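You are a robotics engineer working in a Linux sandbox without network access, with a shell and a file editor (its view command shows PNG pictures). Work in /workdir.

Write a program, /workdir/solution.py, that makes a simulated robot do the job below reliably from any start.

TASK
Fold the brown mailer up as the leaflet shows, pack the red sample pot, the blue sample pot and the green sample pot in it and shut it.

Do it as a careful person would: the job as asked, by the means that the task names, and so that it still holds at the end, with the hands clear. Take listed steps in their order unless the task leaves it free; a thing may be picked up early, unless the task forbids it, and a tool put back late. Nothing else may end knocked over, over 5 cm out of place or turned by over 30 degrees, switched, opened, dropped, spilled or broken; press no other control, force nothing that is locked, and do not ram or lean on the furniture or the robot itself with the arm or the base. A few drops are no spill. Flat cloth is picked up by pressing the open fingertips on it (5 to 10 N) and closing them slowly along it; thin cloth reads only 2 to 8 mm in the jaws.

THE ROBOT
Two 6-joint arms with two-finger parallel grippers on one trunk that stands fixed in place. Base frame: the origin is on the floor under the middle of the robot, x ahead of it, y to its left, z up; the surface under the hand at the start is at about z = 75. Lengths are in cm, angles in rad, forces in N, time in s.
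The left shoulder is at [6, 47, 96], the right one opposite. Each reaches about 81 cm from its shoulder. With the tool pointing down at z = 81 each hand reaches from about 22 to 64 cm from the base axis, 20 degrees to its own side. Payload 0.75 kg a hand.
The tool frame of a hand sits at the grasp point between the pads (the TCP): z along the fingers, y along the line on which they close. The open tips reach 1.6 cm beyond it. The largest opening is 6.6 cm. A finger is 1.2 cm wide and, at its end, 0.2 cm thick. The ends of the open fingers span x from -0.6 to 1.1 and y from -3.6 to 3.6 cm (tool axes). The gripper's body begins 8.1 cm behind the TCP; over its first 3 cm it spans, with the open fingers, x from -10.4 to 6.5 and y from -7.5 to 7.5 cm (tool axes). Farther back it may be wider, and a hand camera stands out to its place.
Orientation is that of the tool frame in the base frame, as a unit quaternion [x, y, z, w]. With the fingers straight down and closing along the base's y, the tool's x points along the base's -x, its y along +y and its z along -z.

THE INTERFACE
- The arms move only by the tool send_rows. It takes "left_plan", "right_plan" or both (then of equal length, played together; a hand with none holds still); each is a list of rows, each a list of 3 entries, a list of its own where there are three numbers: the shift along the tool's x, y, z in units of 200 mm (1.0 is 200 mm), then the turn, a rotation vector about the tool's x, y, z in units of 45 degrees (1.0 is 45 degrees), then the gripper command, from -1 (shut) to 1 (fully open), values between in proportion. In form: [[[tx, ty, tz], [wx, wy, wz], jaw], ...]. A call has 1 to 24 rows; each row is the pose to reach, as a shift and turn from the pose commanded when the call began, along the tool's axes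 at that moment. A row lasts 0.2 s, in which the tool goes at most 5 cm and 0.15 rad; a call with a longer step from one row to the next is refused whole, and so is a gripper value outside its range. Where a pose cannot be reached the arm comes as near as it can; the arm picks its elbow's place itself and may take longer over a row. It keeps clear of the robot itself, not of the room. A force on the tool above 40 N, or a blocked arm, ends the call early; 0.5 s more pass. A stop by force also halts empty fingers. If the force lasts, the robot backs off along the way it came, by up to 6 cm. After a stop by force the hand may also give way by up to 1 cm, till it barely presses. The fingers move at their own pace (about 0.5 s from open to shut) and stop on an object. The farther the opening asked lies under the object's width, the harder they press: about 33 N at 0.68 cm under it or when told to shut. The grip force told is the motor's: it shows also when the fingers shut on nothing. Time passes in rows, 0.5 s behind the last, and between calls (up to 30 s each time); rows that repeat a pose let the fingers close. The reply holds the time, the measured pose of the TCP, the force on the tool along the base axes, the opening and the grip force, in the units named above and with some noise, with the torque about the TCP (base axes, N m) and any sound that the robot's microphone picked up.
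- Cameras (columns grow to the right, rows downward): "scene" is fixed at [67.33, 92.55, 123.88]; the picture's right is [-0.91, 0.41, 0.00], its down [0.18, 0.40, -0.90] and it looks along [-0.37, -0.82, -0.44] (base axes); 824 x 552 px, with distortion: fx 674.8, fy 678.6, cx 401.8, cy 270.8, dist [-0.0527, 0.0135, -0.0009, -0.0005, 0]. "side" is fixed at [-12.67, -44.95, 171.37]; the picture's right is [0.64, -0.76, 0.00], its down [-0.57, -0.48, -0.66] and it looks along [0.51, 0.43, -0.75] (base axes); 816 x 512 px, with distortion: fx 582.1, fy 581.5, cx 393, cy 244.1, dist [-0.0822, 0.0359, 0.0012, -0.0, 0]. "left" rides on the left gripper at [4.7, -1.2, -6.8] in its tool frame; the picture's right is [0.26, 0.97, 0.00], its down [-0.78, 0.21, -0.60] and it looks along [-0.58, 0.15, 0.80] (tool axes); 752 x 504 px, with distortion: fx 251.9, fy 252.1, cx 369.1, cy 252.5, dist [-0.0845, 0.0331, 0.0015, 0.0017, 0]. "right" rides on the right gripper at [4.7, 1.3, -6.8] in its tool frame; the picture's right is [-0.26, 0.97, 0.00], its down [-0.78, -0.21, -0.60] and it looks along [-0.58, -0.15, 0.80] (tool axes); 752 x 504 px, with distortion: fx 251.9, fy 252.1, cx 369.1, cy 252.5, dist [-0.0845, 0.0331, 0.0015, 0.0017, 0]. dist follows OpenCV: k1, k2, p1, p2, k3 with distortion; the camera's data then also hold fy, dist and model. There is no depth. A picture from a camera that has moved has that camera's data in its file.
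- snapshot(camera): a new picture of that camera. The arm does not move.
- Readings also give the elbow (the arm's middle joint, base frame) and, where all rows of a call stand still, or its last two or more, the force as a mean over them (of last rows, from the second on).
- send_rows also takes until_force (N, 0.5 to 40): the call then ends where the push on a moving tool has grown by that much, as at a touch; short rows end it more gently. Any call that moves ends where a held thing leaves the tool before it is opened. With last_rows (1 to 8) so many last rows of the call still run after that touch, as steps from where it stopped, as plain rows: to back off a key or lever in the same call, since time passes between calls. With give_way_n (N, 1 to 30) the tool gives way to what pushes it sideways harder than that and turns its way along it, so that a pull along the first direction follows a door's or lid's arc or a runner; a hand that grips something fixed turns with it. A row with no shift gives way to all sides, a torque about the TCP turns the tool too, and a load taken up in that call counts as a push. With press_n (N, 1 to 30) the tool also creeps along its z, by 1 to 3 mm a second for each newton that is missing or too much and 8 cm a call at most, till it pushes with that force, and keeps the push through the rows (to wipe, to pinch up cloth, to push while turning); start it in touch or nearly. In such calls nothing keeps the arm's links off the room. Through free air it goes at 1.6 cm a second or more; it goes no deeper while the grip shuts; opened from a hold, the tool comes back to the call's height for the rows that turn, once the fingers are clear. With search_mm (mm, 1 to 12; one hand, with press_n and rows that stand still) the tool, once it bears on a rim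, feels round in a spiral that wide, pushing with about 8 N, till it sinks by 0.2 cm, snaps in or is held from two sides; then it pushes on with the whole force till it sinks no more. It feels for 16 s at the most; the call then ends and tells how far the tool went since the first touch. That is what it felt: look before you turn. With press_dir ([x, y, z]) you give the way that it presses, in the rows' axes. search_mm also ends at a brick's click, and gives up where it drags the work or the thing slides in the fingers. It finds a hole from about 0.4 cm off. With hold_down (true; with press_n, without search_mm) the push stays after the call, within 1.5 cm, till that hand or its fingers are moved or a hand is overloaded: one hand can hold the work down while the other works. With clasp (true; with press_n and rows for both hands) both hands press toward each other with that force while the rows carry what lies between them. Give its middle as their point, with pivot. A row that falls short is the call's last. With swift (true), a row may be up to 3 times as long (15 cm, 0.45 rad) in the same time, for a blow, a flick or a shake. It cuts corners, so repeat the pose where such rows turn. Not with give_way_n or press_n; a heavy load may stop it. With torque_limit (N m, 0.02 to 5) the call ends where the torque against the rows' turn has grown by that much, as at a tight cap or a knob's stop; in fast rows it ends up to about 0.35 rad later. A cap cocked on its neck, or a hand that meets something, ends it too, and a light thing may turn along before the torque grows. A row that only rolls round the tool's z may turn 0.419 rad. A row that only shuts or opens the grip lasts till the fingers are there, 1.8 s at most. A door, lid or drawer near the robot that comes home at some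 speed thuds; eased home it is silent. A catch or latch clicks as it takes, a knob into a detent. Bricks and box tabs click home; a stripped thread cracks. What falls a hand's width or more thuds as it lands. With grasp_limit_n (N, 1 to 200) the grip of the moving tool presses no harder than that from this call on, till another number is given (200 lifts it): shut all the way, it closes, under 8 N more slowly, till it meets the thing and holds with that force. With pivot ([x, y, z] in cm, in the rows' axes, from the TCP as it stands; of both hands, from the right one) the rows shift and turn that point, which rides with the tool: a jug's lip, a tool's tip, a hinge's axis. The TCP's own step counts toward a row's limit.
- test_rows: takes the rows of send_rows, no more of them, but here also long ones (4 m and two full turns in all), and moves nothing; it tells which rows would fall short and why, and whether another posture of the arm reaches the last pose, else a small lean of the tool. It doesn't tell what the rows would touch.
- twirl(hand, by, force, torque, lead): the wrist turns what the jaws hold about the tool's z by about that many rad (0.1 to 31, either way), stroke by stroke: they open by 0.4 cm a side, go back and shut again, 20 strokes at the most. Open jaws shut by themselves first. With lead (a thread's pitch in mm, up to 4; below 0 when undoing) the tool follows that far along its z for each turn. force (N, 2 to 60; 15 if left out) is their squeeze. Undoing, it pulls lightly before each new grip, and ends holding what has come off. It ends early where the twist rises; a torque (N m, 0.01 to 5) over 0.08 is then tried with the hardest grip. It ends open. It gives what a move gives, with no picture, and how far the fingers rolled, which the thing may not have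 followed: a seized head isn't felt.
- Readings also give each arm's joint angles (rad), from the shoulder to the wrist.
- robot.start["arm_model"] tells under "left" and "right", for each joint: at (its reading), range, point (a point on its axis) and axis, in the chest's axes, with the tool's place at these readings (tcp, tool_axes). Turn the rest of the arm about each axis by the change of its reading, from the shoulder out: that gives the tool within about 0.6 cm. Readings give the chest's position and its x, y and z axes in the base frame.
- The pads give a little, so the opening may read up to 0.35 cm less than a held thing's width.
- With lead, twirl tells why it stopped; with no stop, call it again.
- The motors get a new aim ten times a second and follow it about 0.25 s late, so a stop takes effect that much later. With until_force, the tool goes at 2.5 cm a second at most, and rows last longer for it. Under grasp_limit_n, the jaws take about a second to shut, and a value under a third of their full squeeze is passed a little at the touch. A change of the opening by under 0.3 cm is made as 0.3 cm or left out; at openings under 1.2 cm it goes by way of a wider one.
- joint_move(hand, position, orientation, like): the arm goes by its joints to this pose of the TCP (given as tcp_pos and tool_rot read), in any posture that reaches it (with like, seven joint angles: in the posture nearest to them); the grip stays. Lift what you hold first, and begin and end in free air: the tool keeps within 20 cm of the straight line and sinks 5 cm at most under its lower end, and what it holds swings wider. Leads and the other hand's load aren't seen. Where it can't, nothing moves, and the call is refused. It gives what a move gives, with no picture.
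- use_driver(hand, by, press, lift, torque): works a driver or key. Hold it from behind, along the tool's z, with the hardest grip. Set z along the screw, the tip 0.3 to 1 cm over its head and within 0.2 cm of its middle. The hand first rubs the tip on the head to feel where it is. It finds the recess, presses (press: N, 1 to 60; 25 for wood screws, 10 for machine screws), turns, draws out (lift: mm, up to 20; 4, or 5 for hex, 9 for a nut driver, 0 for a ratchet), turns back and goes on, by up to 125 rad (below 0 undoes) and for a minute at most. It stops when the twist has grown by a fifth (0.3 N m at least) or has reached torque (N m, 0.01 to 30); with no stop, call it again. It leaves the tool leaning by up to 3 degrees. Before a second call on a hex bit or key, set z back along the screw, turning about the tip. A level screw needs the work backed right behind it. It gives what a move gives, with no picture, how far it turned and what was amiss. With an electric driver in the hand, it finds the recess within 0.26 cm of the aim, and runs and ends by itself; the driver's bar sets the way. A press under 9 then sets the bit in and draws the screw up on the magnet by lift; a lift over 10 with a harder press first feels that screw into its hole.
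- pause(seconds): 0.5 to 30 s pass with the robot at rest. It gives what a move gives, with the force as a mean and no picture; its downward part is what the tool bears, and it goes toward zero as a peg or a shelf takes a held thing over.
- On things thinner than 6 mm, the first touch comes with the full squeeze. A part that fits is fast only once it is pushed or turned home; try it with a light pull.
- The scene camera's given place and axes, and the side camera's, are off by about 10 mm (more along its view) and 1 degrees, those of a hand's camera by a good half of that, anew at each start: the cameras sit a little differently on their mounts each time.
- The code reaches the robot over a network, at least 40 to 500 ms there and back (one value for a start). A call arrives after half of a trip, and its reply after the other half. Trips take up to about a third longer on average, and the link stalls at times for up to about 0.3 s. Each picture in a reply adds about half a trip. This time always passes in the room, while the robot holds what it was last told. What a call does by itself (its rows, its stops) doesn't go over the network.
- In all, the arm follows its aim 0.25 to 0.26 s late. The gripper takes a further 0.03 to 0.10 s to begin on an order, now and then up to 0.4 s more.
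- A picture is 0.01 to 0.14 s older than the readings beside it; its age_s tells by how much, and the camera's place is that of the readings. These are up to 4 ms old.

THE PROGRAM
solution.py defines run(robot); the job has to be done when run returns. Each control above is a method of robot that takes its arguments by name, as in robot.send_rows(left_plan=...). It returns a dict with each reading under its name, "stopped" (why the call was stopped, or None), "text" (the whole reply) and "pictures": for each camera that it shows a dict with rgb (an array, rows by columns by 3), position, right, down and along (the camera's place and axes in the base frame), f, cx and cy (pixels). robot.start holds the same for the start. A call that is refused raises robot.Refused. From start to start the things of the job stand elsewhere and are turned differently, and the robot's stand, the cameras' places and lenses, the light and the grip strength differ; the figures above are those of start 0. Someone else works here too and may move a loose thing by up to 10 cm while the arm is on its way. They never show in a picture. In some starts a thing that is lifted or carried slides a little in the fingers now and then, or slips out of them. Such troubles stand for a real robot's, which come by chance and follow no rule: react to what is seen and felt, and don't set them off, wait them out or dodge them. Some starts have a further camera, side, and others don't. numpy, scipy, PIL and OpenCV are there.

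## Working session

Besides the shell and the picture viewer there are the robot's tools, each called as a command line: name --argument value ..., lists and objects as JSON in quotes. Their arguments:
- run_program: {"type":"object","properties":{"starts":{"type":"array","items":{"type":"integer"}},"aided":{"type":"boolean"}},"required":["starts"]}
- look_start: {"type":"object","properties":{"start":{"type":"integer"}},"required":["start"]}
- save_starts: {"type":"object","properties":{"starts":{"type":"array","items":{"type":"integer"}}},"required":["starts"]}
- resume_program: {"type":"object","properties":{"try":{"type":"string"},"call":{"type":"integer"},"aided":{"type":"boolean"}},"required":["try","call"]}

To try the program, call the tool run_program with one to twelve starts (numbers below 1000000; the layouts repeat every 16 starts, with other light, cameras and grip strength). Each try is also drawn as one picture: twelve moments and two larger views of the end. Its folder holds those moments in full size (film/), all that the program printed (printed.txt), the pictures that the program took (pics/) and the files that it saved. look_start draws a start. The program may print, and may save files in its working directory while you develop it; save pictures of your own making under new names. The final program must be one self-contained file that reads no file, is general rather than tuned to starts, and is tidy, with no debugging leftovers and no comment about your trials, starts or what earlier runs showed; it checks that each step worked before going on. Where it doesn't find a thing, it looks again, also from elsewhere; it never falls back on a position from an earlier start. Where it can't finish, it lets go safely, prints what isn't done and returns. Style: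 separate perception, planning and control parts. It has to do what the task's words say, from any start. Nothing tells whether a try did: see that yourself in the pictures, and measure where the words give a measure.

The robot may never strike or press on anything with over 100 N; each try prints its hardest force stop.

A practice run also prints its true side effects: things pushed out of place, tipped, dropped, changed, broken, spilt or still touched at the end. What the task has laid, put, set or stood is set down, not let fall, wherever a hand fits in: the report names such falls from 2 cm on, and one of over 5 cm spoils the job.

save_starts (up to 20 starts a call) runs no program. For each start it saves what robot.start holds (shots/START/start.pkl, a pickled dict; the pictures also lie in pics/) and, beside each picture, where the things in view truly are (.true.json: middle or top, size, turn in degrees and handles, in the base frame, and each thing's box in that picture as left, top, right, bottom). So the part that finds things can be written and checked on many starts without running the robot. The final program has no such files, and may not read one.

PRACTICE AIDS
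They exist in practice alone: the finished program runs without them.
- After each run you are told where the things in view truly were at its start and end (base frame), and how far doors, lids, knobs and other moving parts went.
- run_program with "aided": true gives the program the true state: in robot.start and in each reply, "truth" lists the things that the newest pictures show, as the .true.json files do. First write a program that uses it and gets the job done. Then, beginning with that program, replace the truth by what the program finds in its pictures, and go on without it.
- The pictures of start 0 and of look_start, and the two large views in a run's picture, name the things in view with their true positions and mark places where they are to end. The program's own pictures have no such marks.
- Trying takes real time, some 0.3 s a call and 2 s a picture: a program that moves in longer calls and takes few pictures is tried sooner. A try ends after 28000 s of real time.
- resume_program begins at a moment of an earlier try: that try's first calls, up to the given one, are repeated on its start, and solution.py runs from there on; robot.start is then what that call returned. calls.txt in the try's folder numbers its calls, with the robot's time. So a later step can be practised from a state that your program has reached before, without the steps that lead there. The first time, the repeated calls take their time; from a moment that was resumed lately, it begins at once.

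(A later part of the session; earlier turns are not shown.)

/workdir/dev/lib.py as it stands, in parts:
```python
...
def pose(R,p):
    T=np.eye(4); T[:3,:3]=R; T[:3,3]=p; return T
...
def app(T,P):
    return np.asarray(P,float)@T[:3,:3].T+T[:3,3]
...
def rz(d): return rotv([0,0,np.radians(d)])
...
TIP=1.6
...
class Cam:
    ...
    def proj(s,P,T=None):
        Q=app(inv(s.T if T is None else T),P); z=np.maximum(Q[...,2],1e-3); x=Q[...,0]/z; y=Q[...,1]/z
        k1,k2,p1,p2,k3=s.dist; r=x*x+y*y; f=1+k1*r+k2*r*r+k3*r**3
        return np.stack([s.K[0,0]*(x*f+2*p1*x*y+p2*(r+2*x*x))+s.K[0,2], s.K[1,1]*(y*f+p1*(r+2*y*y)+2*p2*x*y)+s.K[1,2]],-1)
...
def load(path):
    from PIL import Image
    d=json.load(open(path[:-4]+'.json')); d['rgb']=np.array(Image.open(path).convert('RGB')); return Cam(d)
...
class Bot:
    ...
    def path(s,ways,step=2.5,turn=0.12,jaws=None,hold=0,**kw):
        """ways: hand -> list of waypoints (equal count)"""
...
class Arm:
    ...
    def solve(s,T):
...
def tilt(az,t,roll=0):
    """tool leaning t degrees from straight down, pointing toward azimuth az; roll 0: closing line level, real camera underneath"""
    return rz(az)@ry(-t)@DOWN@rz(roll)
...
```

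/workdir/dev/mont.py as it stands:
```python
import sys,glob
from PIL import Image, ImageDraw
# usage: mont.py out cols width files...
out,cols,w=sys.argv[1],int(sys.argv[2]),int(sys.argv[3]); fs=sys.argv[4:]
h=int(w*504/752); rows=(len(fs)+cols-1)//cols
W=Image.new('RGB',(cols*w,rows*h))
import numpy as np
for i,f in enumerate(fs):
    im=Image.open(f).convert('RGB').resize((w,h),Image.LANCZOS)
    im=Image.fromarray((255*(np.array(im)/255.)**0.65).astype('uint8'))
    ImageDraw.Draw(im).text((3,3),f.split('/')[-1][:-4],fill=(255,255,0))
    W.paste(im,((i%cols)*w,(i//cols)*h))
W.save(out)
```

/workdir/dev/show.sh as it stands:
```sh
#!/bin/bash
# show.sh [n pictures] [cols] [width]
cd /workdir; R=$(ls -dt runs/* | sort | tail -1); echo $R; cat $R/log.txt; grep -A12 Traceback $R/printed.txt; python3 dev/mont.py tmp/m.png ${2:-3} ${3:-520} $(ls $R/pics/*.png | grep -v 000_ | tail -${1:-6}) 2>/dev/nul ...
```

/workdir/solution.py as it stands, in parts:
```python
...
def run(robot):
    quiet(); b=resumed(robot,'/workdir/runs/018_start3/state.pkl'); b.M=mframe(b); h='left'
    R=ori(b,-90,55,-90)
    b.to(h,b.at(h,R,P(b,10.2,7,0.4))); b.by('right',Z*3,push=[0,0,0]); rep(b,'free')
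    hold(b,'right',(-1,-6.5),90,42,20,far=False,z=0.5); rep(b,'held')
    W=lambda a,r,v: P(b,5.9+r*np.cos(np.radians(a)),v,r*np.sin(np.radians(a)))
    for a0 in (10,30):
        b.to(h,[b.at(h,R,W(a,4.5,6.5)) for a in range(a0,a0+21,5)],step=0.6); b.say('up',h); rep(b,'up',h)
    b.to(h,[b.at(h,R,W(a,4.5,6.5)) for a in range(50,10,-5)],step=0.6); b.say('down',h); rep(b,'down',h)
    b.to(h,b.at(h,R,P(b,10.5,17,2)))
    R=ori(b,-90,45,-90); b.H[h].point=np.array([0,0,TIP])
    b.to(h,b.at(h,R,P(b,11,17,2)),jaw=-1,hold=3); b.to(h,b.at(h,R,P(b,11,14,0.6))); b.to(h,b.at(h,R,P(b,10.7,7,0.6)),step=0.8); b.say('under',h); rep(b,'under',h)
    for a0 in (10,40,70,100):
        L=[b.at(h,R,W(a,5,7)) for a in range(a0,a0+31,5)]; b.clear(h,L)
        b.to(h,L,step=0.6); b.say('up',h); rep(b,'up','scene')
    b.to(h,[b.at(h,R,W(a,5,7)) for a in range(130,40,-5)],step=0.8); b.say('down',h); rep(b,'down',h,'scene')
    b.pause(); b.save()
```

View /workdir/tmp/m.png

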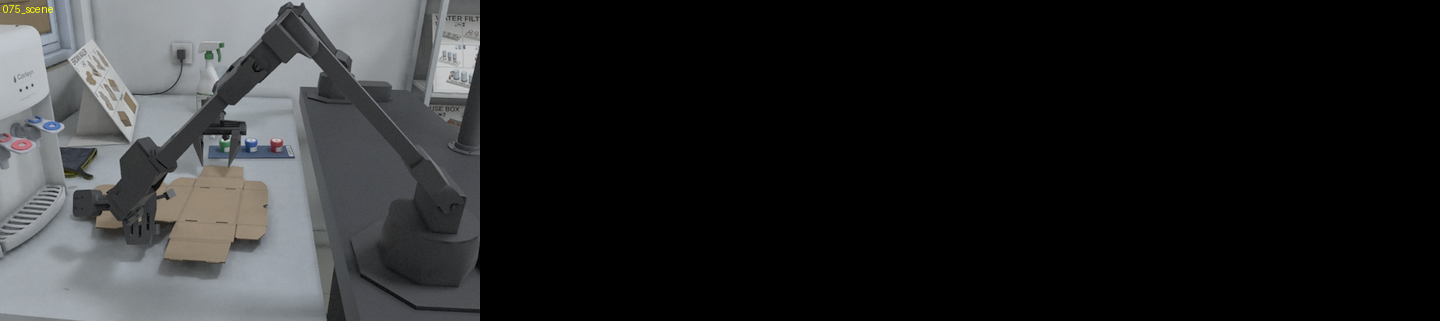

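```bash
cd /workdir && cat > tmp/a.py <<'E'
import sys; sys.path.insert(0,'dev')
from ctl import *
st=pickle.load(open('shots/0/start.pkl','rb'))
A=Arm(st,'right'); print(A.rng)
for az,t,roll,pt in [(90,42,0,[0.6,0,TIP]),(65,42,0,[0.6,0,TIP]),(75,45,0,[0.6,0,TIP]),(65,60,90,[0,-3.3,TIP]),(65,60,-90,[0,3.3,TIP]),(90,60,90,[0,-3.3,TIP]),(90,0,0,[0,0,TIP])]:
    R=tilt(az,t,roll); out=[]
    if abs(pt[1])>1: pt=[0,-np.sign(R[2,1])*3.3,TIP]
    for x in (28,32,36,40,44,48):
        ok=[y for y in np.arange(-10,40,0.5) if A.solve(pose(R,np.array([x,y,75.3])-R@pt))]
        out.append(max(ok) if ok else None)
    print(az,t,roll,[float(o) for o in out])
R=tilt(90,42); 
for y in (8,11,13,14): print(y,A.solve(pose(R,np.array([40.6,y,75.3])-R@[0.6,0,TIP])))
E
python3 tmp/a.py
```

```text
[[-3.05  3.05]
 [-1.82  1.22]
 [ 0.03  3.11]
 [-3.05  3.05]
 [-1.83  2.2 ]
 [-3.05  3.05]]
90 42 0 [21.0, 19.0, 17.0, 14.0, 11.0, 7.5]
65 42 0 [21.5, 20.5, 18.5, 16.5, 14.0, 11.5]
75 45 0 [22.5, 21.0, 19.0, 17.0, 14.0, 11.0]
65 60 90 [23.5, 22.5, 20.5, 19.0, 16.5, 13.5]
65 60 -90 [23.5, 22.5, 20.5, 19.0, 16.5, 13.5]
90 60 90 [22.5, 21.0, 18.5, 16.0, 12.5, 8.5]
90 0 0 [8.5, 6.5, 4.5, 2.0, -1.0, -5.0]
8 [array([ 0.87,  0.98,  1.15,  0.88,  0.59, -1.35]), array([ 0.87,  0.98,  1.15, -2.26, -0.59,  1.8 ])]
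11 [array([ 0.9 ,  1.07,  0.97,  0.77,  0.64, -1.19]), array([ 0.9 ,  1.07,  0.97, -2.37, -0.64,  1.95])]
13 [array([ 0.93,  1.14,  0.81,  0.69,  0.68, -1.08]), array([ 0.93,  1.14,  0.81, -2.45, -0.68,  2.06])]
14 [array([ 0.94,  1.19,  0.72,  0.65,  0.72, -1.02]), array([ 0.94,  1.19,  0.72, -2.49, -0.72,  2.12])]
```

```bash
cd /workdir
sed -i "s/hold(b,'right',(-1,-6.5),90,42,20,far=False,z=0.5)/hold(b,'right',(-0.5,-7.3),78,42,20,far=False,z=0.5)/" solution.py
```

```text
(no output)
```

resume_program --try "018_start3" --call 57 --aided true

```text
start 3: the program ran to its end; ended at 116 s after 31 calls; force stops 0; side effects: mailer is still touched; picture: runs/020_start3/film.png
truly, at the start (base frame, cm): brown mailer middle [41.7, 22.1, 75.1], turned -90.0 degrees; red sample pot middle [27.2, -13.0, 77.2], turned -84.0 degrees; brown mailer inside top [42.1, 22.1, 75.3], turned -90.0 degrees; blue sample pot middle [34.6, -12.2, 77.2], turned -84.0 degrees; green sample pot middle [42.1, -11.4, 77.2], turned -84.0 degrees; sample board middle [34.6, -12.2, 75.2], turned -84.0 degrees; brown mailer front wall middle [32.7, 22.1, 75.1], turned to 0.0 degrees (shut 90.0, open 0.0); brown mailer left front ear middle [32.7, 33.7, 75.1], turned to -0.0 degrees (shut 90.0, open 0.0); brown mailer right inner wall middle [41.7, 2.7, 75.1], turned to 0.0 degrees (shut 90.0, open 0.0); brown mailer right front ear middle [32.8, 10.4, 75.1], turned to -0.0 degrees (shut 90.0, open 0.0); brown mailer left outer wall middle [41.6, 34.6, 75.1], turned to -0.0 degrees (shut 90.0, open 0.0); brown mailer right outer wall middle [41.7, 9.6, 75.1], turned to -0.0 degrees (shut 90.0, open 0.0); brown mailer right wall top middle [41.7, 6.1,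 75.1], turned to 0.0 degrees (shut 90.0, open 0.0); brown mailer back wall middle [50.7, 22.1, 75.1], turned to -0.0 degrees (shut 90.0, open 0.0); brown mailer left wall top middle [41.6, 38.1, 75.1], turned to 0.0 degrees (shut 90.0, open 0.0); old toothbrush middle [48.0, -31.0, 75.8], turned -86.0 degrees
truly, at the end (base frame, cm): brown mailer middle [41.1, 20.4, 75.1], turned -89.0 degrees; red sample pot middle [27.2, -13.0, 77.2], turned -84.0 degrees; brown mailer inside top [41.5, 20.4, 75.3], turned -89.0 degrees; blue sample pot middle [34.6, -12.2, 77.2], turned -84.0 degrees; green sample pot middle [42.1, -11.4, 77.2], turned -84.0 degrees; brown mailer right outer wall middle [41.4, 7.9, 75.2], turned to 0.6 degrees (shut 90.0, open 0.0); brown mailer left back ear middle [49.8, 31.9, 76.3], turned to 26.3 degrees (shut 90.0, open 0.0); brown mailer right wall top middle [41.4, 4.4, 75.2], turned to 1.1 degrees (shut 90.0, open 0.0); brown mailer left lid wing middle [58.9, 31.3, 75.2], turned to 0.0 degrees (shut 90.0, open 0.0); brown mailer right front ear middle [32.4, 8.6, 75.3], turned to 1.3 degrees (shut 90.0, open 0.0); brown mailer right back ear middle [50.3, 8.9, 75.2], turned to 1.3 degrees (shut 90.0, open 0.0); brown mailer back wall middle [50.2, 20.6, 75.2], turned to 0.0 degrees (shut 90.0, open 0.0); brown mailer right inner wall middle [41.5, 1.0, 75.4], turned to 1.1 degrees (shut 90.0, open 0.0); brown mailer front wall middle [32.1, 20.2, 75.2], turned to 1.0 degrees (shut 90.0, open 0.0); brown mailer lid middle [59.1, 20.7, 75.2], turned to -0.0 degrees (shut 90.0, open 0.0); brown mailer left outer wall middle [40.9, 32.9, 75.2], turned to 0.0 degrees (shut 90.0, open 0.0)
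truly, parts that move: brown mailer front wall turns from 90 (shut) to 0 (open) degrees: 0 at the start, 0 to 1.2 on the way, 1 at the end; brown mailer left front ear turns from 90 (shut) to 0 (open) degrees: -0 at the start, -0 to -0 on the way, -0 at the end; brown mailer right inner wall turns from 90 (shut) to 0 (open) degrees: 0 at the start, 0 to 2.9 on the way, 1.1 at the end; brown mailer right front ear turns from 90 (shut) to 0 (open) degrees: -0 at the start, -0 to 10.1 on the way, 1.3 at the end; brown mailer left outer wall turns from 90 (shut) to 0 (open) degrees: -0 at the start, -0.8 to -0 on the way, 0 at the end; brown mailer right outer wall turns from 90 (shut) to 0 (open) degrees: -0 at the start, -0 to 10.5 on the way, 0.6 at the end; brown mailer right wall top turns from 90 (shut) to 0 (open) degrees: 0 at the start, 0 to 2.7 on the way, 1.1 at the end; brown mailer back wall turns from 90 (shut) to 0 (open) degrees: -0 at the start, -0 to 12.4 on the way, 0 at the end
```

```bash
cd /workdir && dev/show.sh 6 3 480
```

```text
runs/020_start3
[60] free: mailer [41.6, 21.0, 76.4] 0.0 5 {'Rinner': 2.0, 'Router': 1.6, 'Rwall top': 1.7, 'Lback ear': 26.0}
  clear hold other/table/platform [13.24  3.01 13.82]
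[64] hold r t=83 pt [-0.68 -7.91 -0.11] err [0.18 0.61 0.31] felt [ 0.1  0.1 -9.5] w 6.6
[65] held: mailer [41.4, 20.5, 75.8] 0.0 4 {'Rfront ear': 4.0, 'Router': 4.7, 'back': 5.5, 'Rback ear': 3.6, 'Lback ear': 26.0}
[66] up l t=85 pt [10.04  7.18  1.47] err [-0.24 -0.68  0.78] felt [-1.5 -0.4  1.5] w 6.6
[67] up: mailer [41.4, 20.4, 76.3] 0.0 7 {'Rfront ear': 7.0, 'Router': 7.4, 'back': 10.0, 'Rback ear': 6.2, 'Lback ear': 25.9}
[68] up l t=87 pt [9.19 7.32 2.73] err [-0.4  -0.82  0.72] felt [-1.  -1.1  0.5] w 6.6
[69] up: mailer [41.1, 20.4, 76.9] 2.0 10 {'Rfront ear': 10.1, 'Router': 10.5, 'back': 12.4, 'Rback ear': 6.3, 'Lback ear': 25.9}
[70] down l t=90 pt [10.2   6.9   0.81] err [ 0.04 -0.4   0.36] felt [-1.  -0.1  1.7] w 6.6
[71] down: mailer [41.3, 20.4, 76.2] 0.0 6 {'Rfront ear': 6.0, 'Router': 6.6, 'back': 5.8, 'Rback ear': 5.7, 'Lback ear': 25.9}
[75] under l t=98 pt [10.67  7.08  0.47] err [ 0.03 -0.08  0.13] felt [-0.7  0.3  1.4] w 0.0
[76] under: mailer [41.1, 20.4, 75.1] 1.0 0 {'Lback ear': 26.3}
  clear  other/table/platform [15.2   2.85 26.02]
[77] up l t=101 pt [9.76 7.08 2.83] err [-0.03 -0.08  0.38] felt [-0.3 -0.1  0.2] w 0.0
[78] up: mailer [41.1, 20.4, 75.1] 1.0 0 {'Lback ear': 26.3}
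  clear  other/table/platform [14.71  5.19 24.  ]
[79] up l t=104 pt [7.63 7.04 4.49] err [-0.02 -0.04  0.21] felt [ 0.2 -0.2 -0.2] w 0.0
[80] up: mailer [41.1, 20.4, 75.1] 1.0 0 {'Lback ear': 26.3}
  clear  other/table/platform [14.27  6.68 21.46]
[81] up l t=106 pt [5.08 7.03 4.78] err [-0.05 -0.03  0.15] felt [ 0.1 -0.1  0. ] w 0.0
[82] up: mailer [41.1, 20.4, 75.1] 1.0 0 {'Lback ear': 26.3}
  clear  other/table/platform [13.81  5.81 19.03]
[83] up l t=109 pt [2.74 7.07 3.69] err [-0.05 -0.07  0.14] felt [-0.5  0.1  0.4] w 0.0
[84] up: mailer [41.1, 20.4, 75.1] 1.0 0 {'Lback ear': 26.3}
[85] down l t=114 pt [9.56 7.09 3.59] err [-0.12 -0.09 -0.06] felt [-0.9  0.4  1.5] w 0.0
[87] down: mailer [41.1, 20.4, 75.1] 1.0 0 {'Lback ear': 26.3}
```

View /workdir/tmp/m.png

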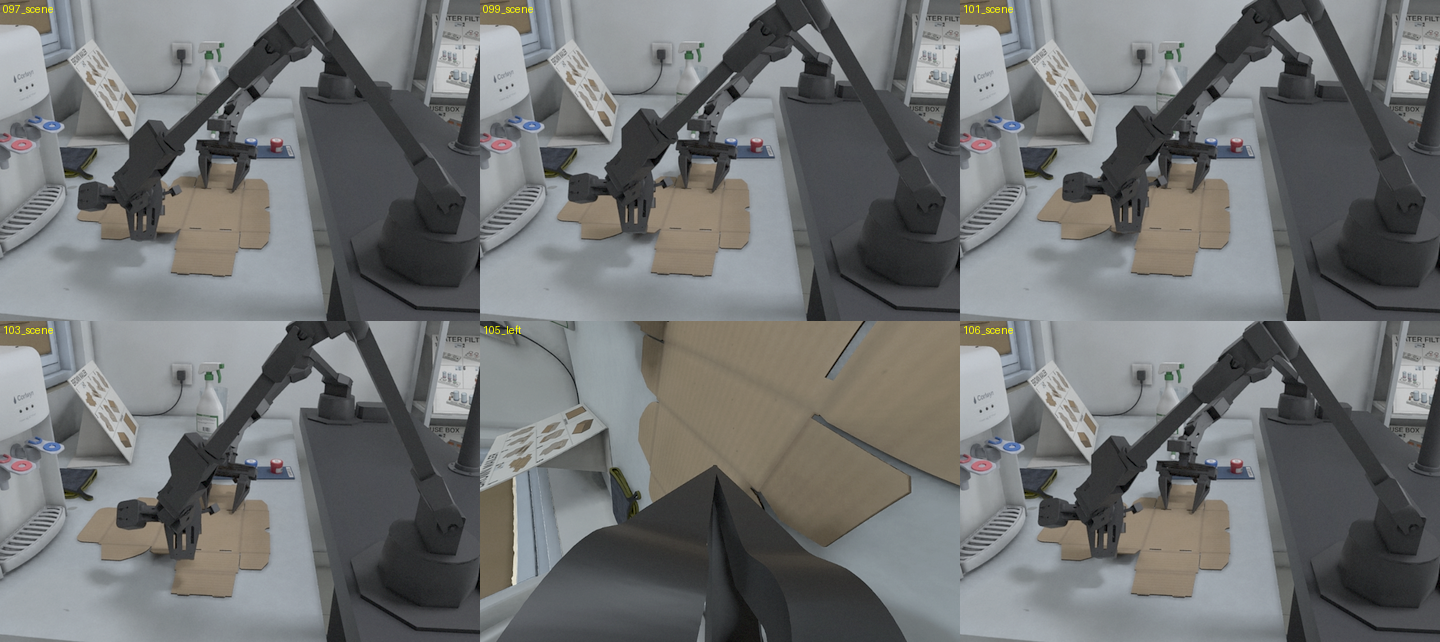

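```bash
cd /workdir
cat > tmp/rect2.py <<'E'
import sys; sys.path.insert(0,'dev')
from lib import *
S=22.0; U0,U1,V0,V1=-15,32,-25,25
us=np.arange(U1,U0,-1/S); vs=np.arange(V1,V0,-1/S)
G=np.stack([*np.meshgrid(us,vs,indexing='ij'),np.full((len(us),len(vs)),0.3)],-1)
M=pose(rz(0),[41.7,22.1,75])
tiles=[]
for f in sys.argv[1:]:
    c=load(f); p=c.proj(app(M,G)).astype('float32')
    im=cv2.remap(c.rgb,p[...,0],p[...,1],cv2.INTER_CUBIC); tiles.append(cv2.resize(im,None,fx=0.33,fy=0.33,interpolation=cv2.INTER_AREA))
    cv2.putText(tiles[-1],f[-12:-4],(5,15),0,0.5,(255,0,0),1)
while len(tiles)%4: tiles.append(tiles[0]*0)
cv2.imwrite('tmp/m.png',np.vstack([np.hstack(tiles[i:i+4]) for i in range(0,len(tiles),4)])[...,::-1])
E
python3 tmp/rect2.py runs/003_start3/pics/{002,004,007,009,011,014,016,019,022}_left.png runs/002_start3/pics/003_left.png runs/003_start3/pics/000_{left,scene}.png
```

```text
(no output)
```

View /workdir/tmp/m.png

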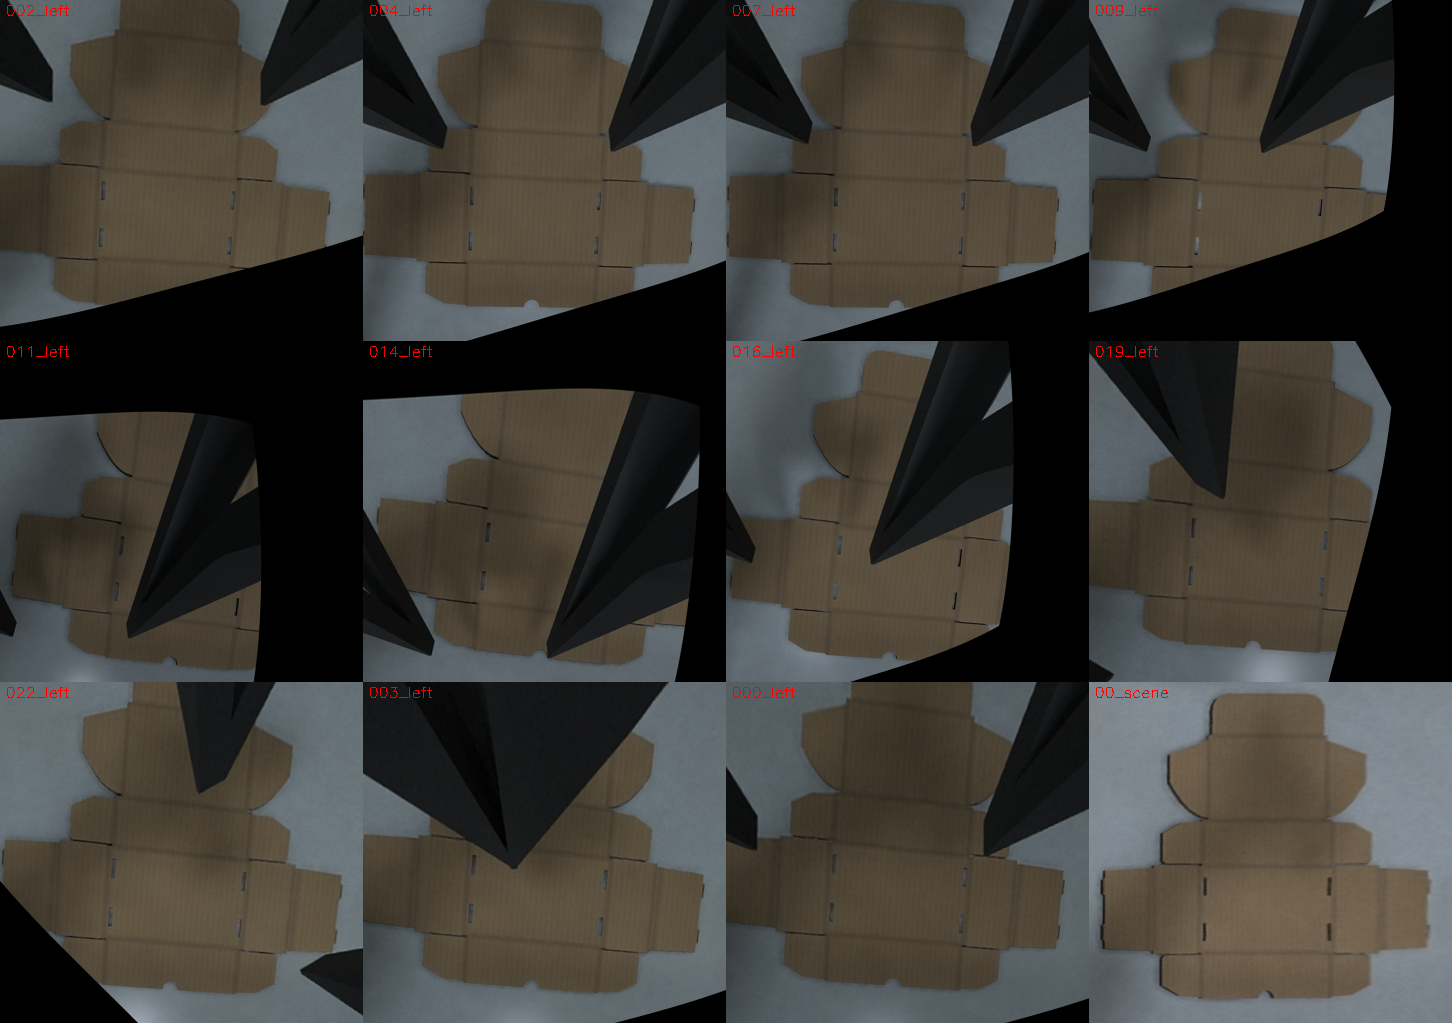

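```bash
cd /workdir; ls; ls dev tmp runs | head -100
```

```text
dev
pics
runs
shots
solution.py
start0
tmp
dev:
__pycache__
ctl.py
lib.py
mont.py
plot.py
show.sh

runs:
002_start3
003_start3
004_start12
005_start12
005_start5
006_start12
007_start12
008_start12
009_start12
010_start12
011_start12
012_start12
013_start12
014_start12
015_start12
016_start12
017_start3
018_start3
019_start3
020_start3

tmp:
a.py
all_left.png
all_right.png
all_scene.png
all_side.png
lay.py
leaf.png
lst.py
m.png
rect.py
rect2.py
sysid.py
sysid2.py
```

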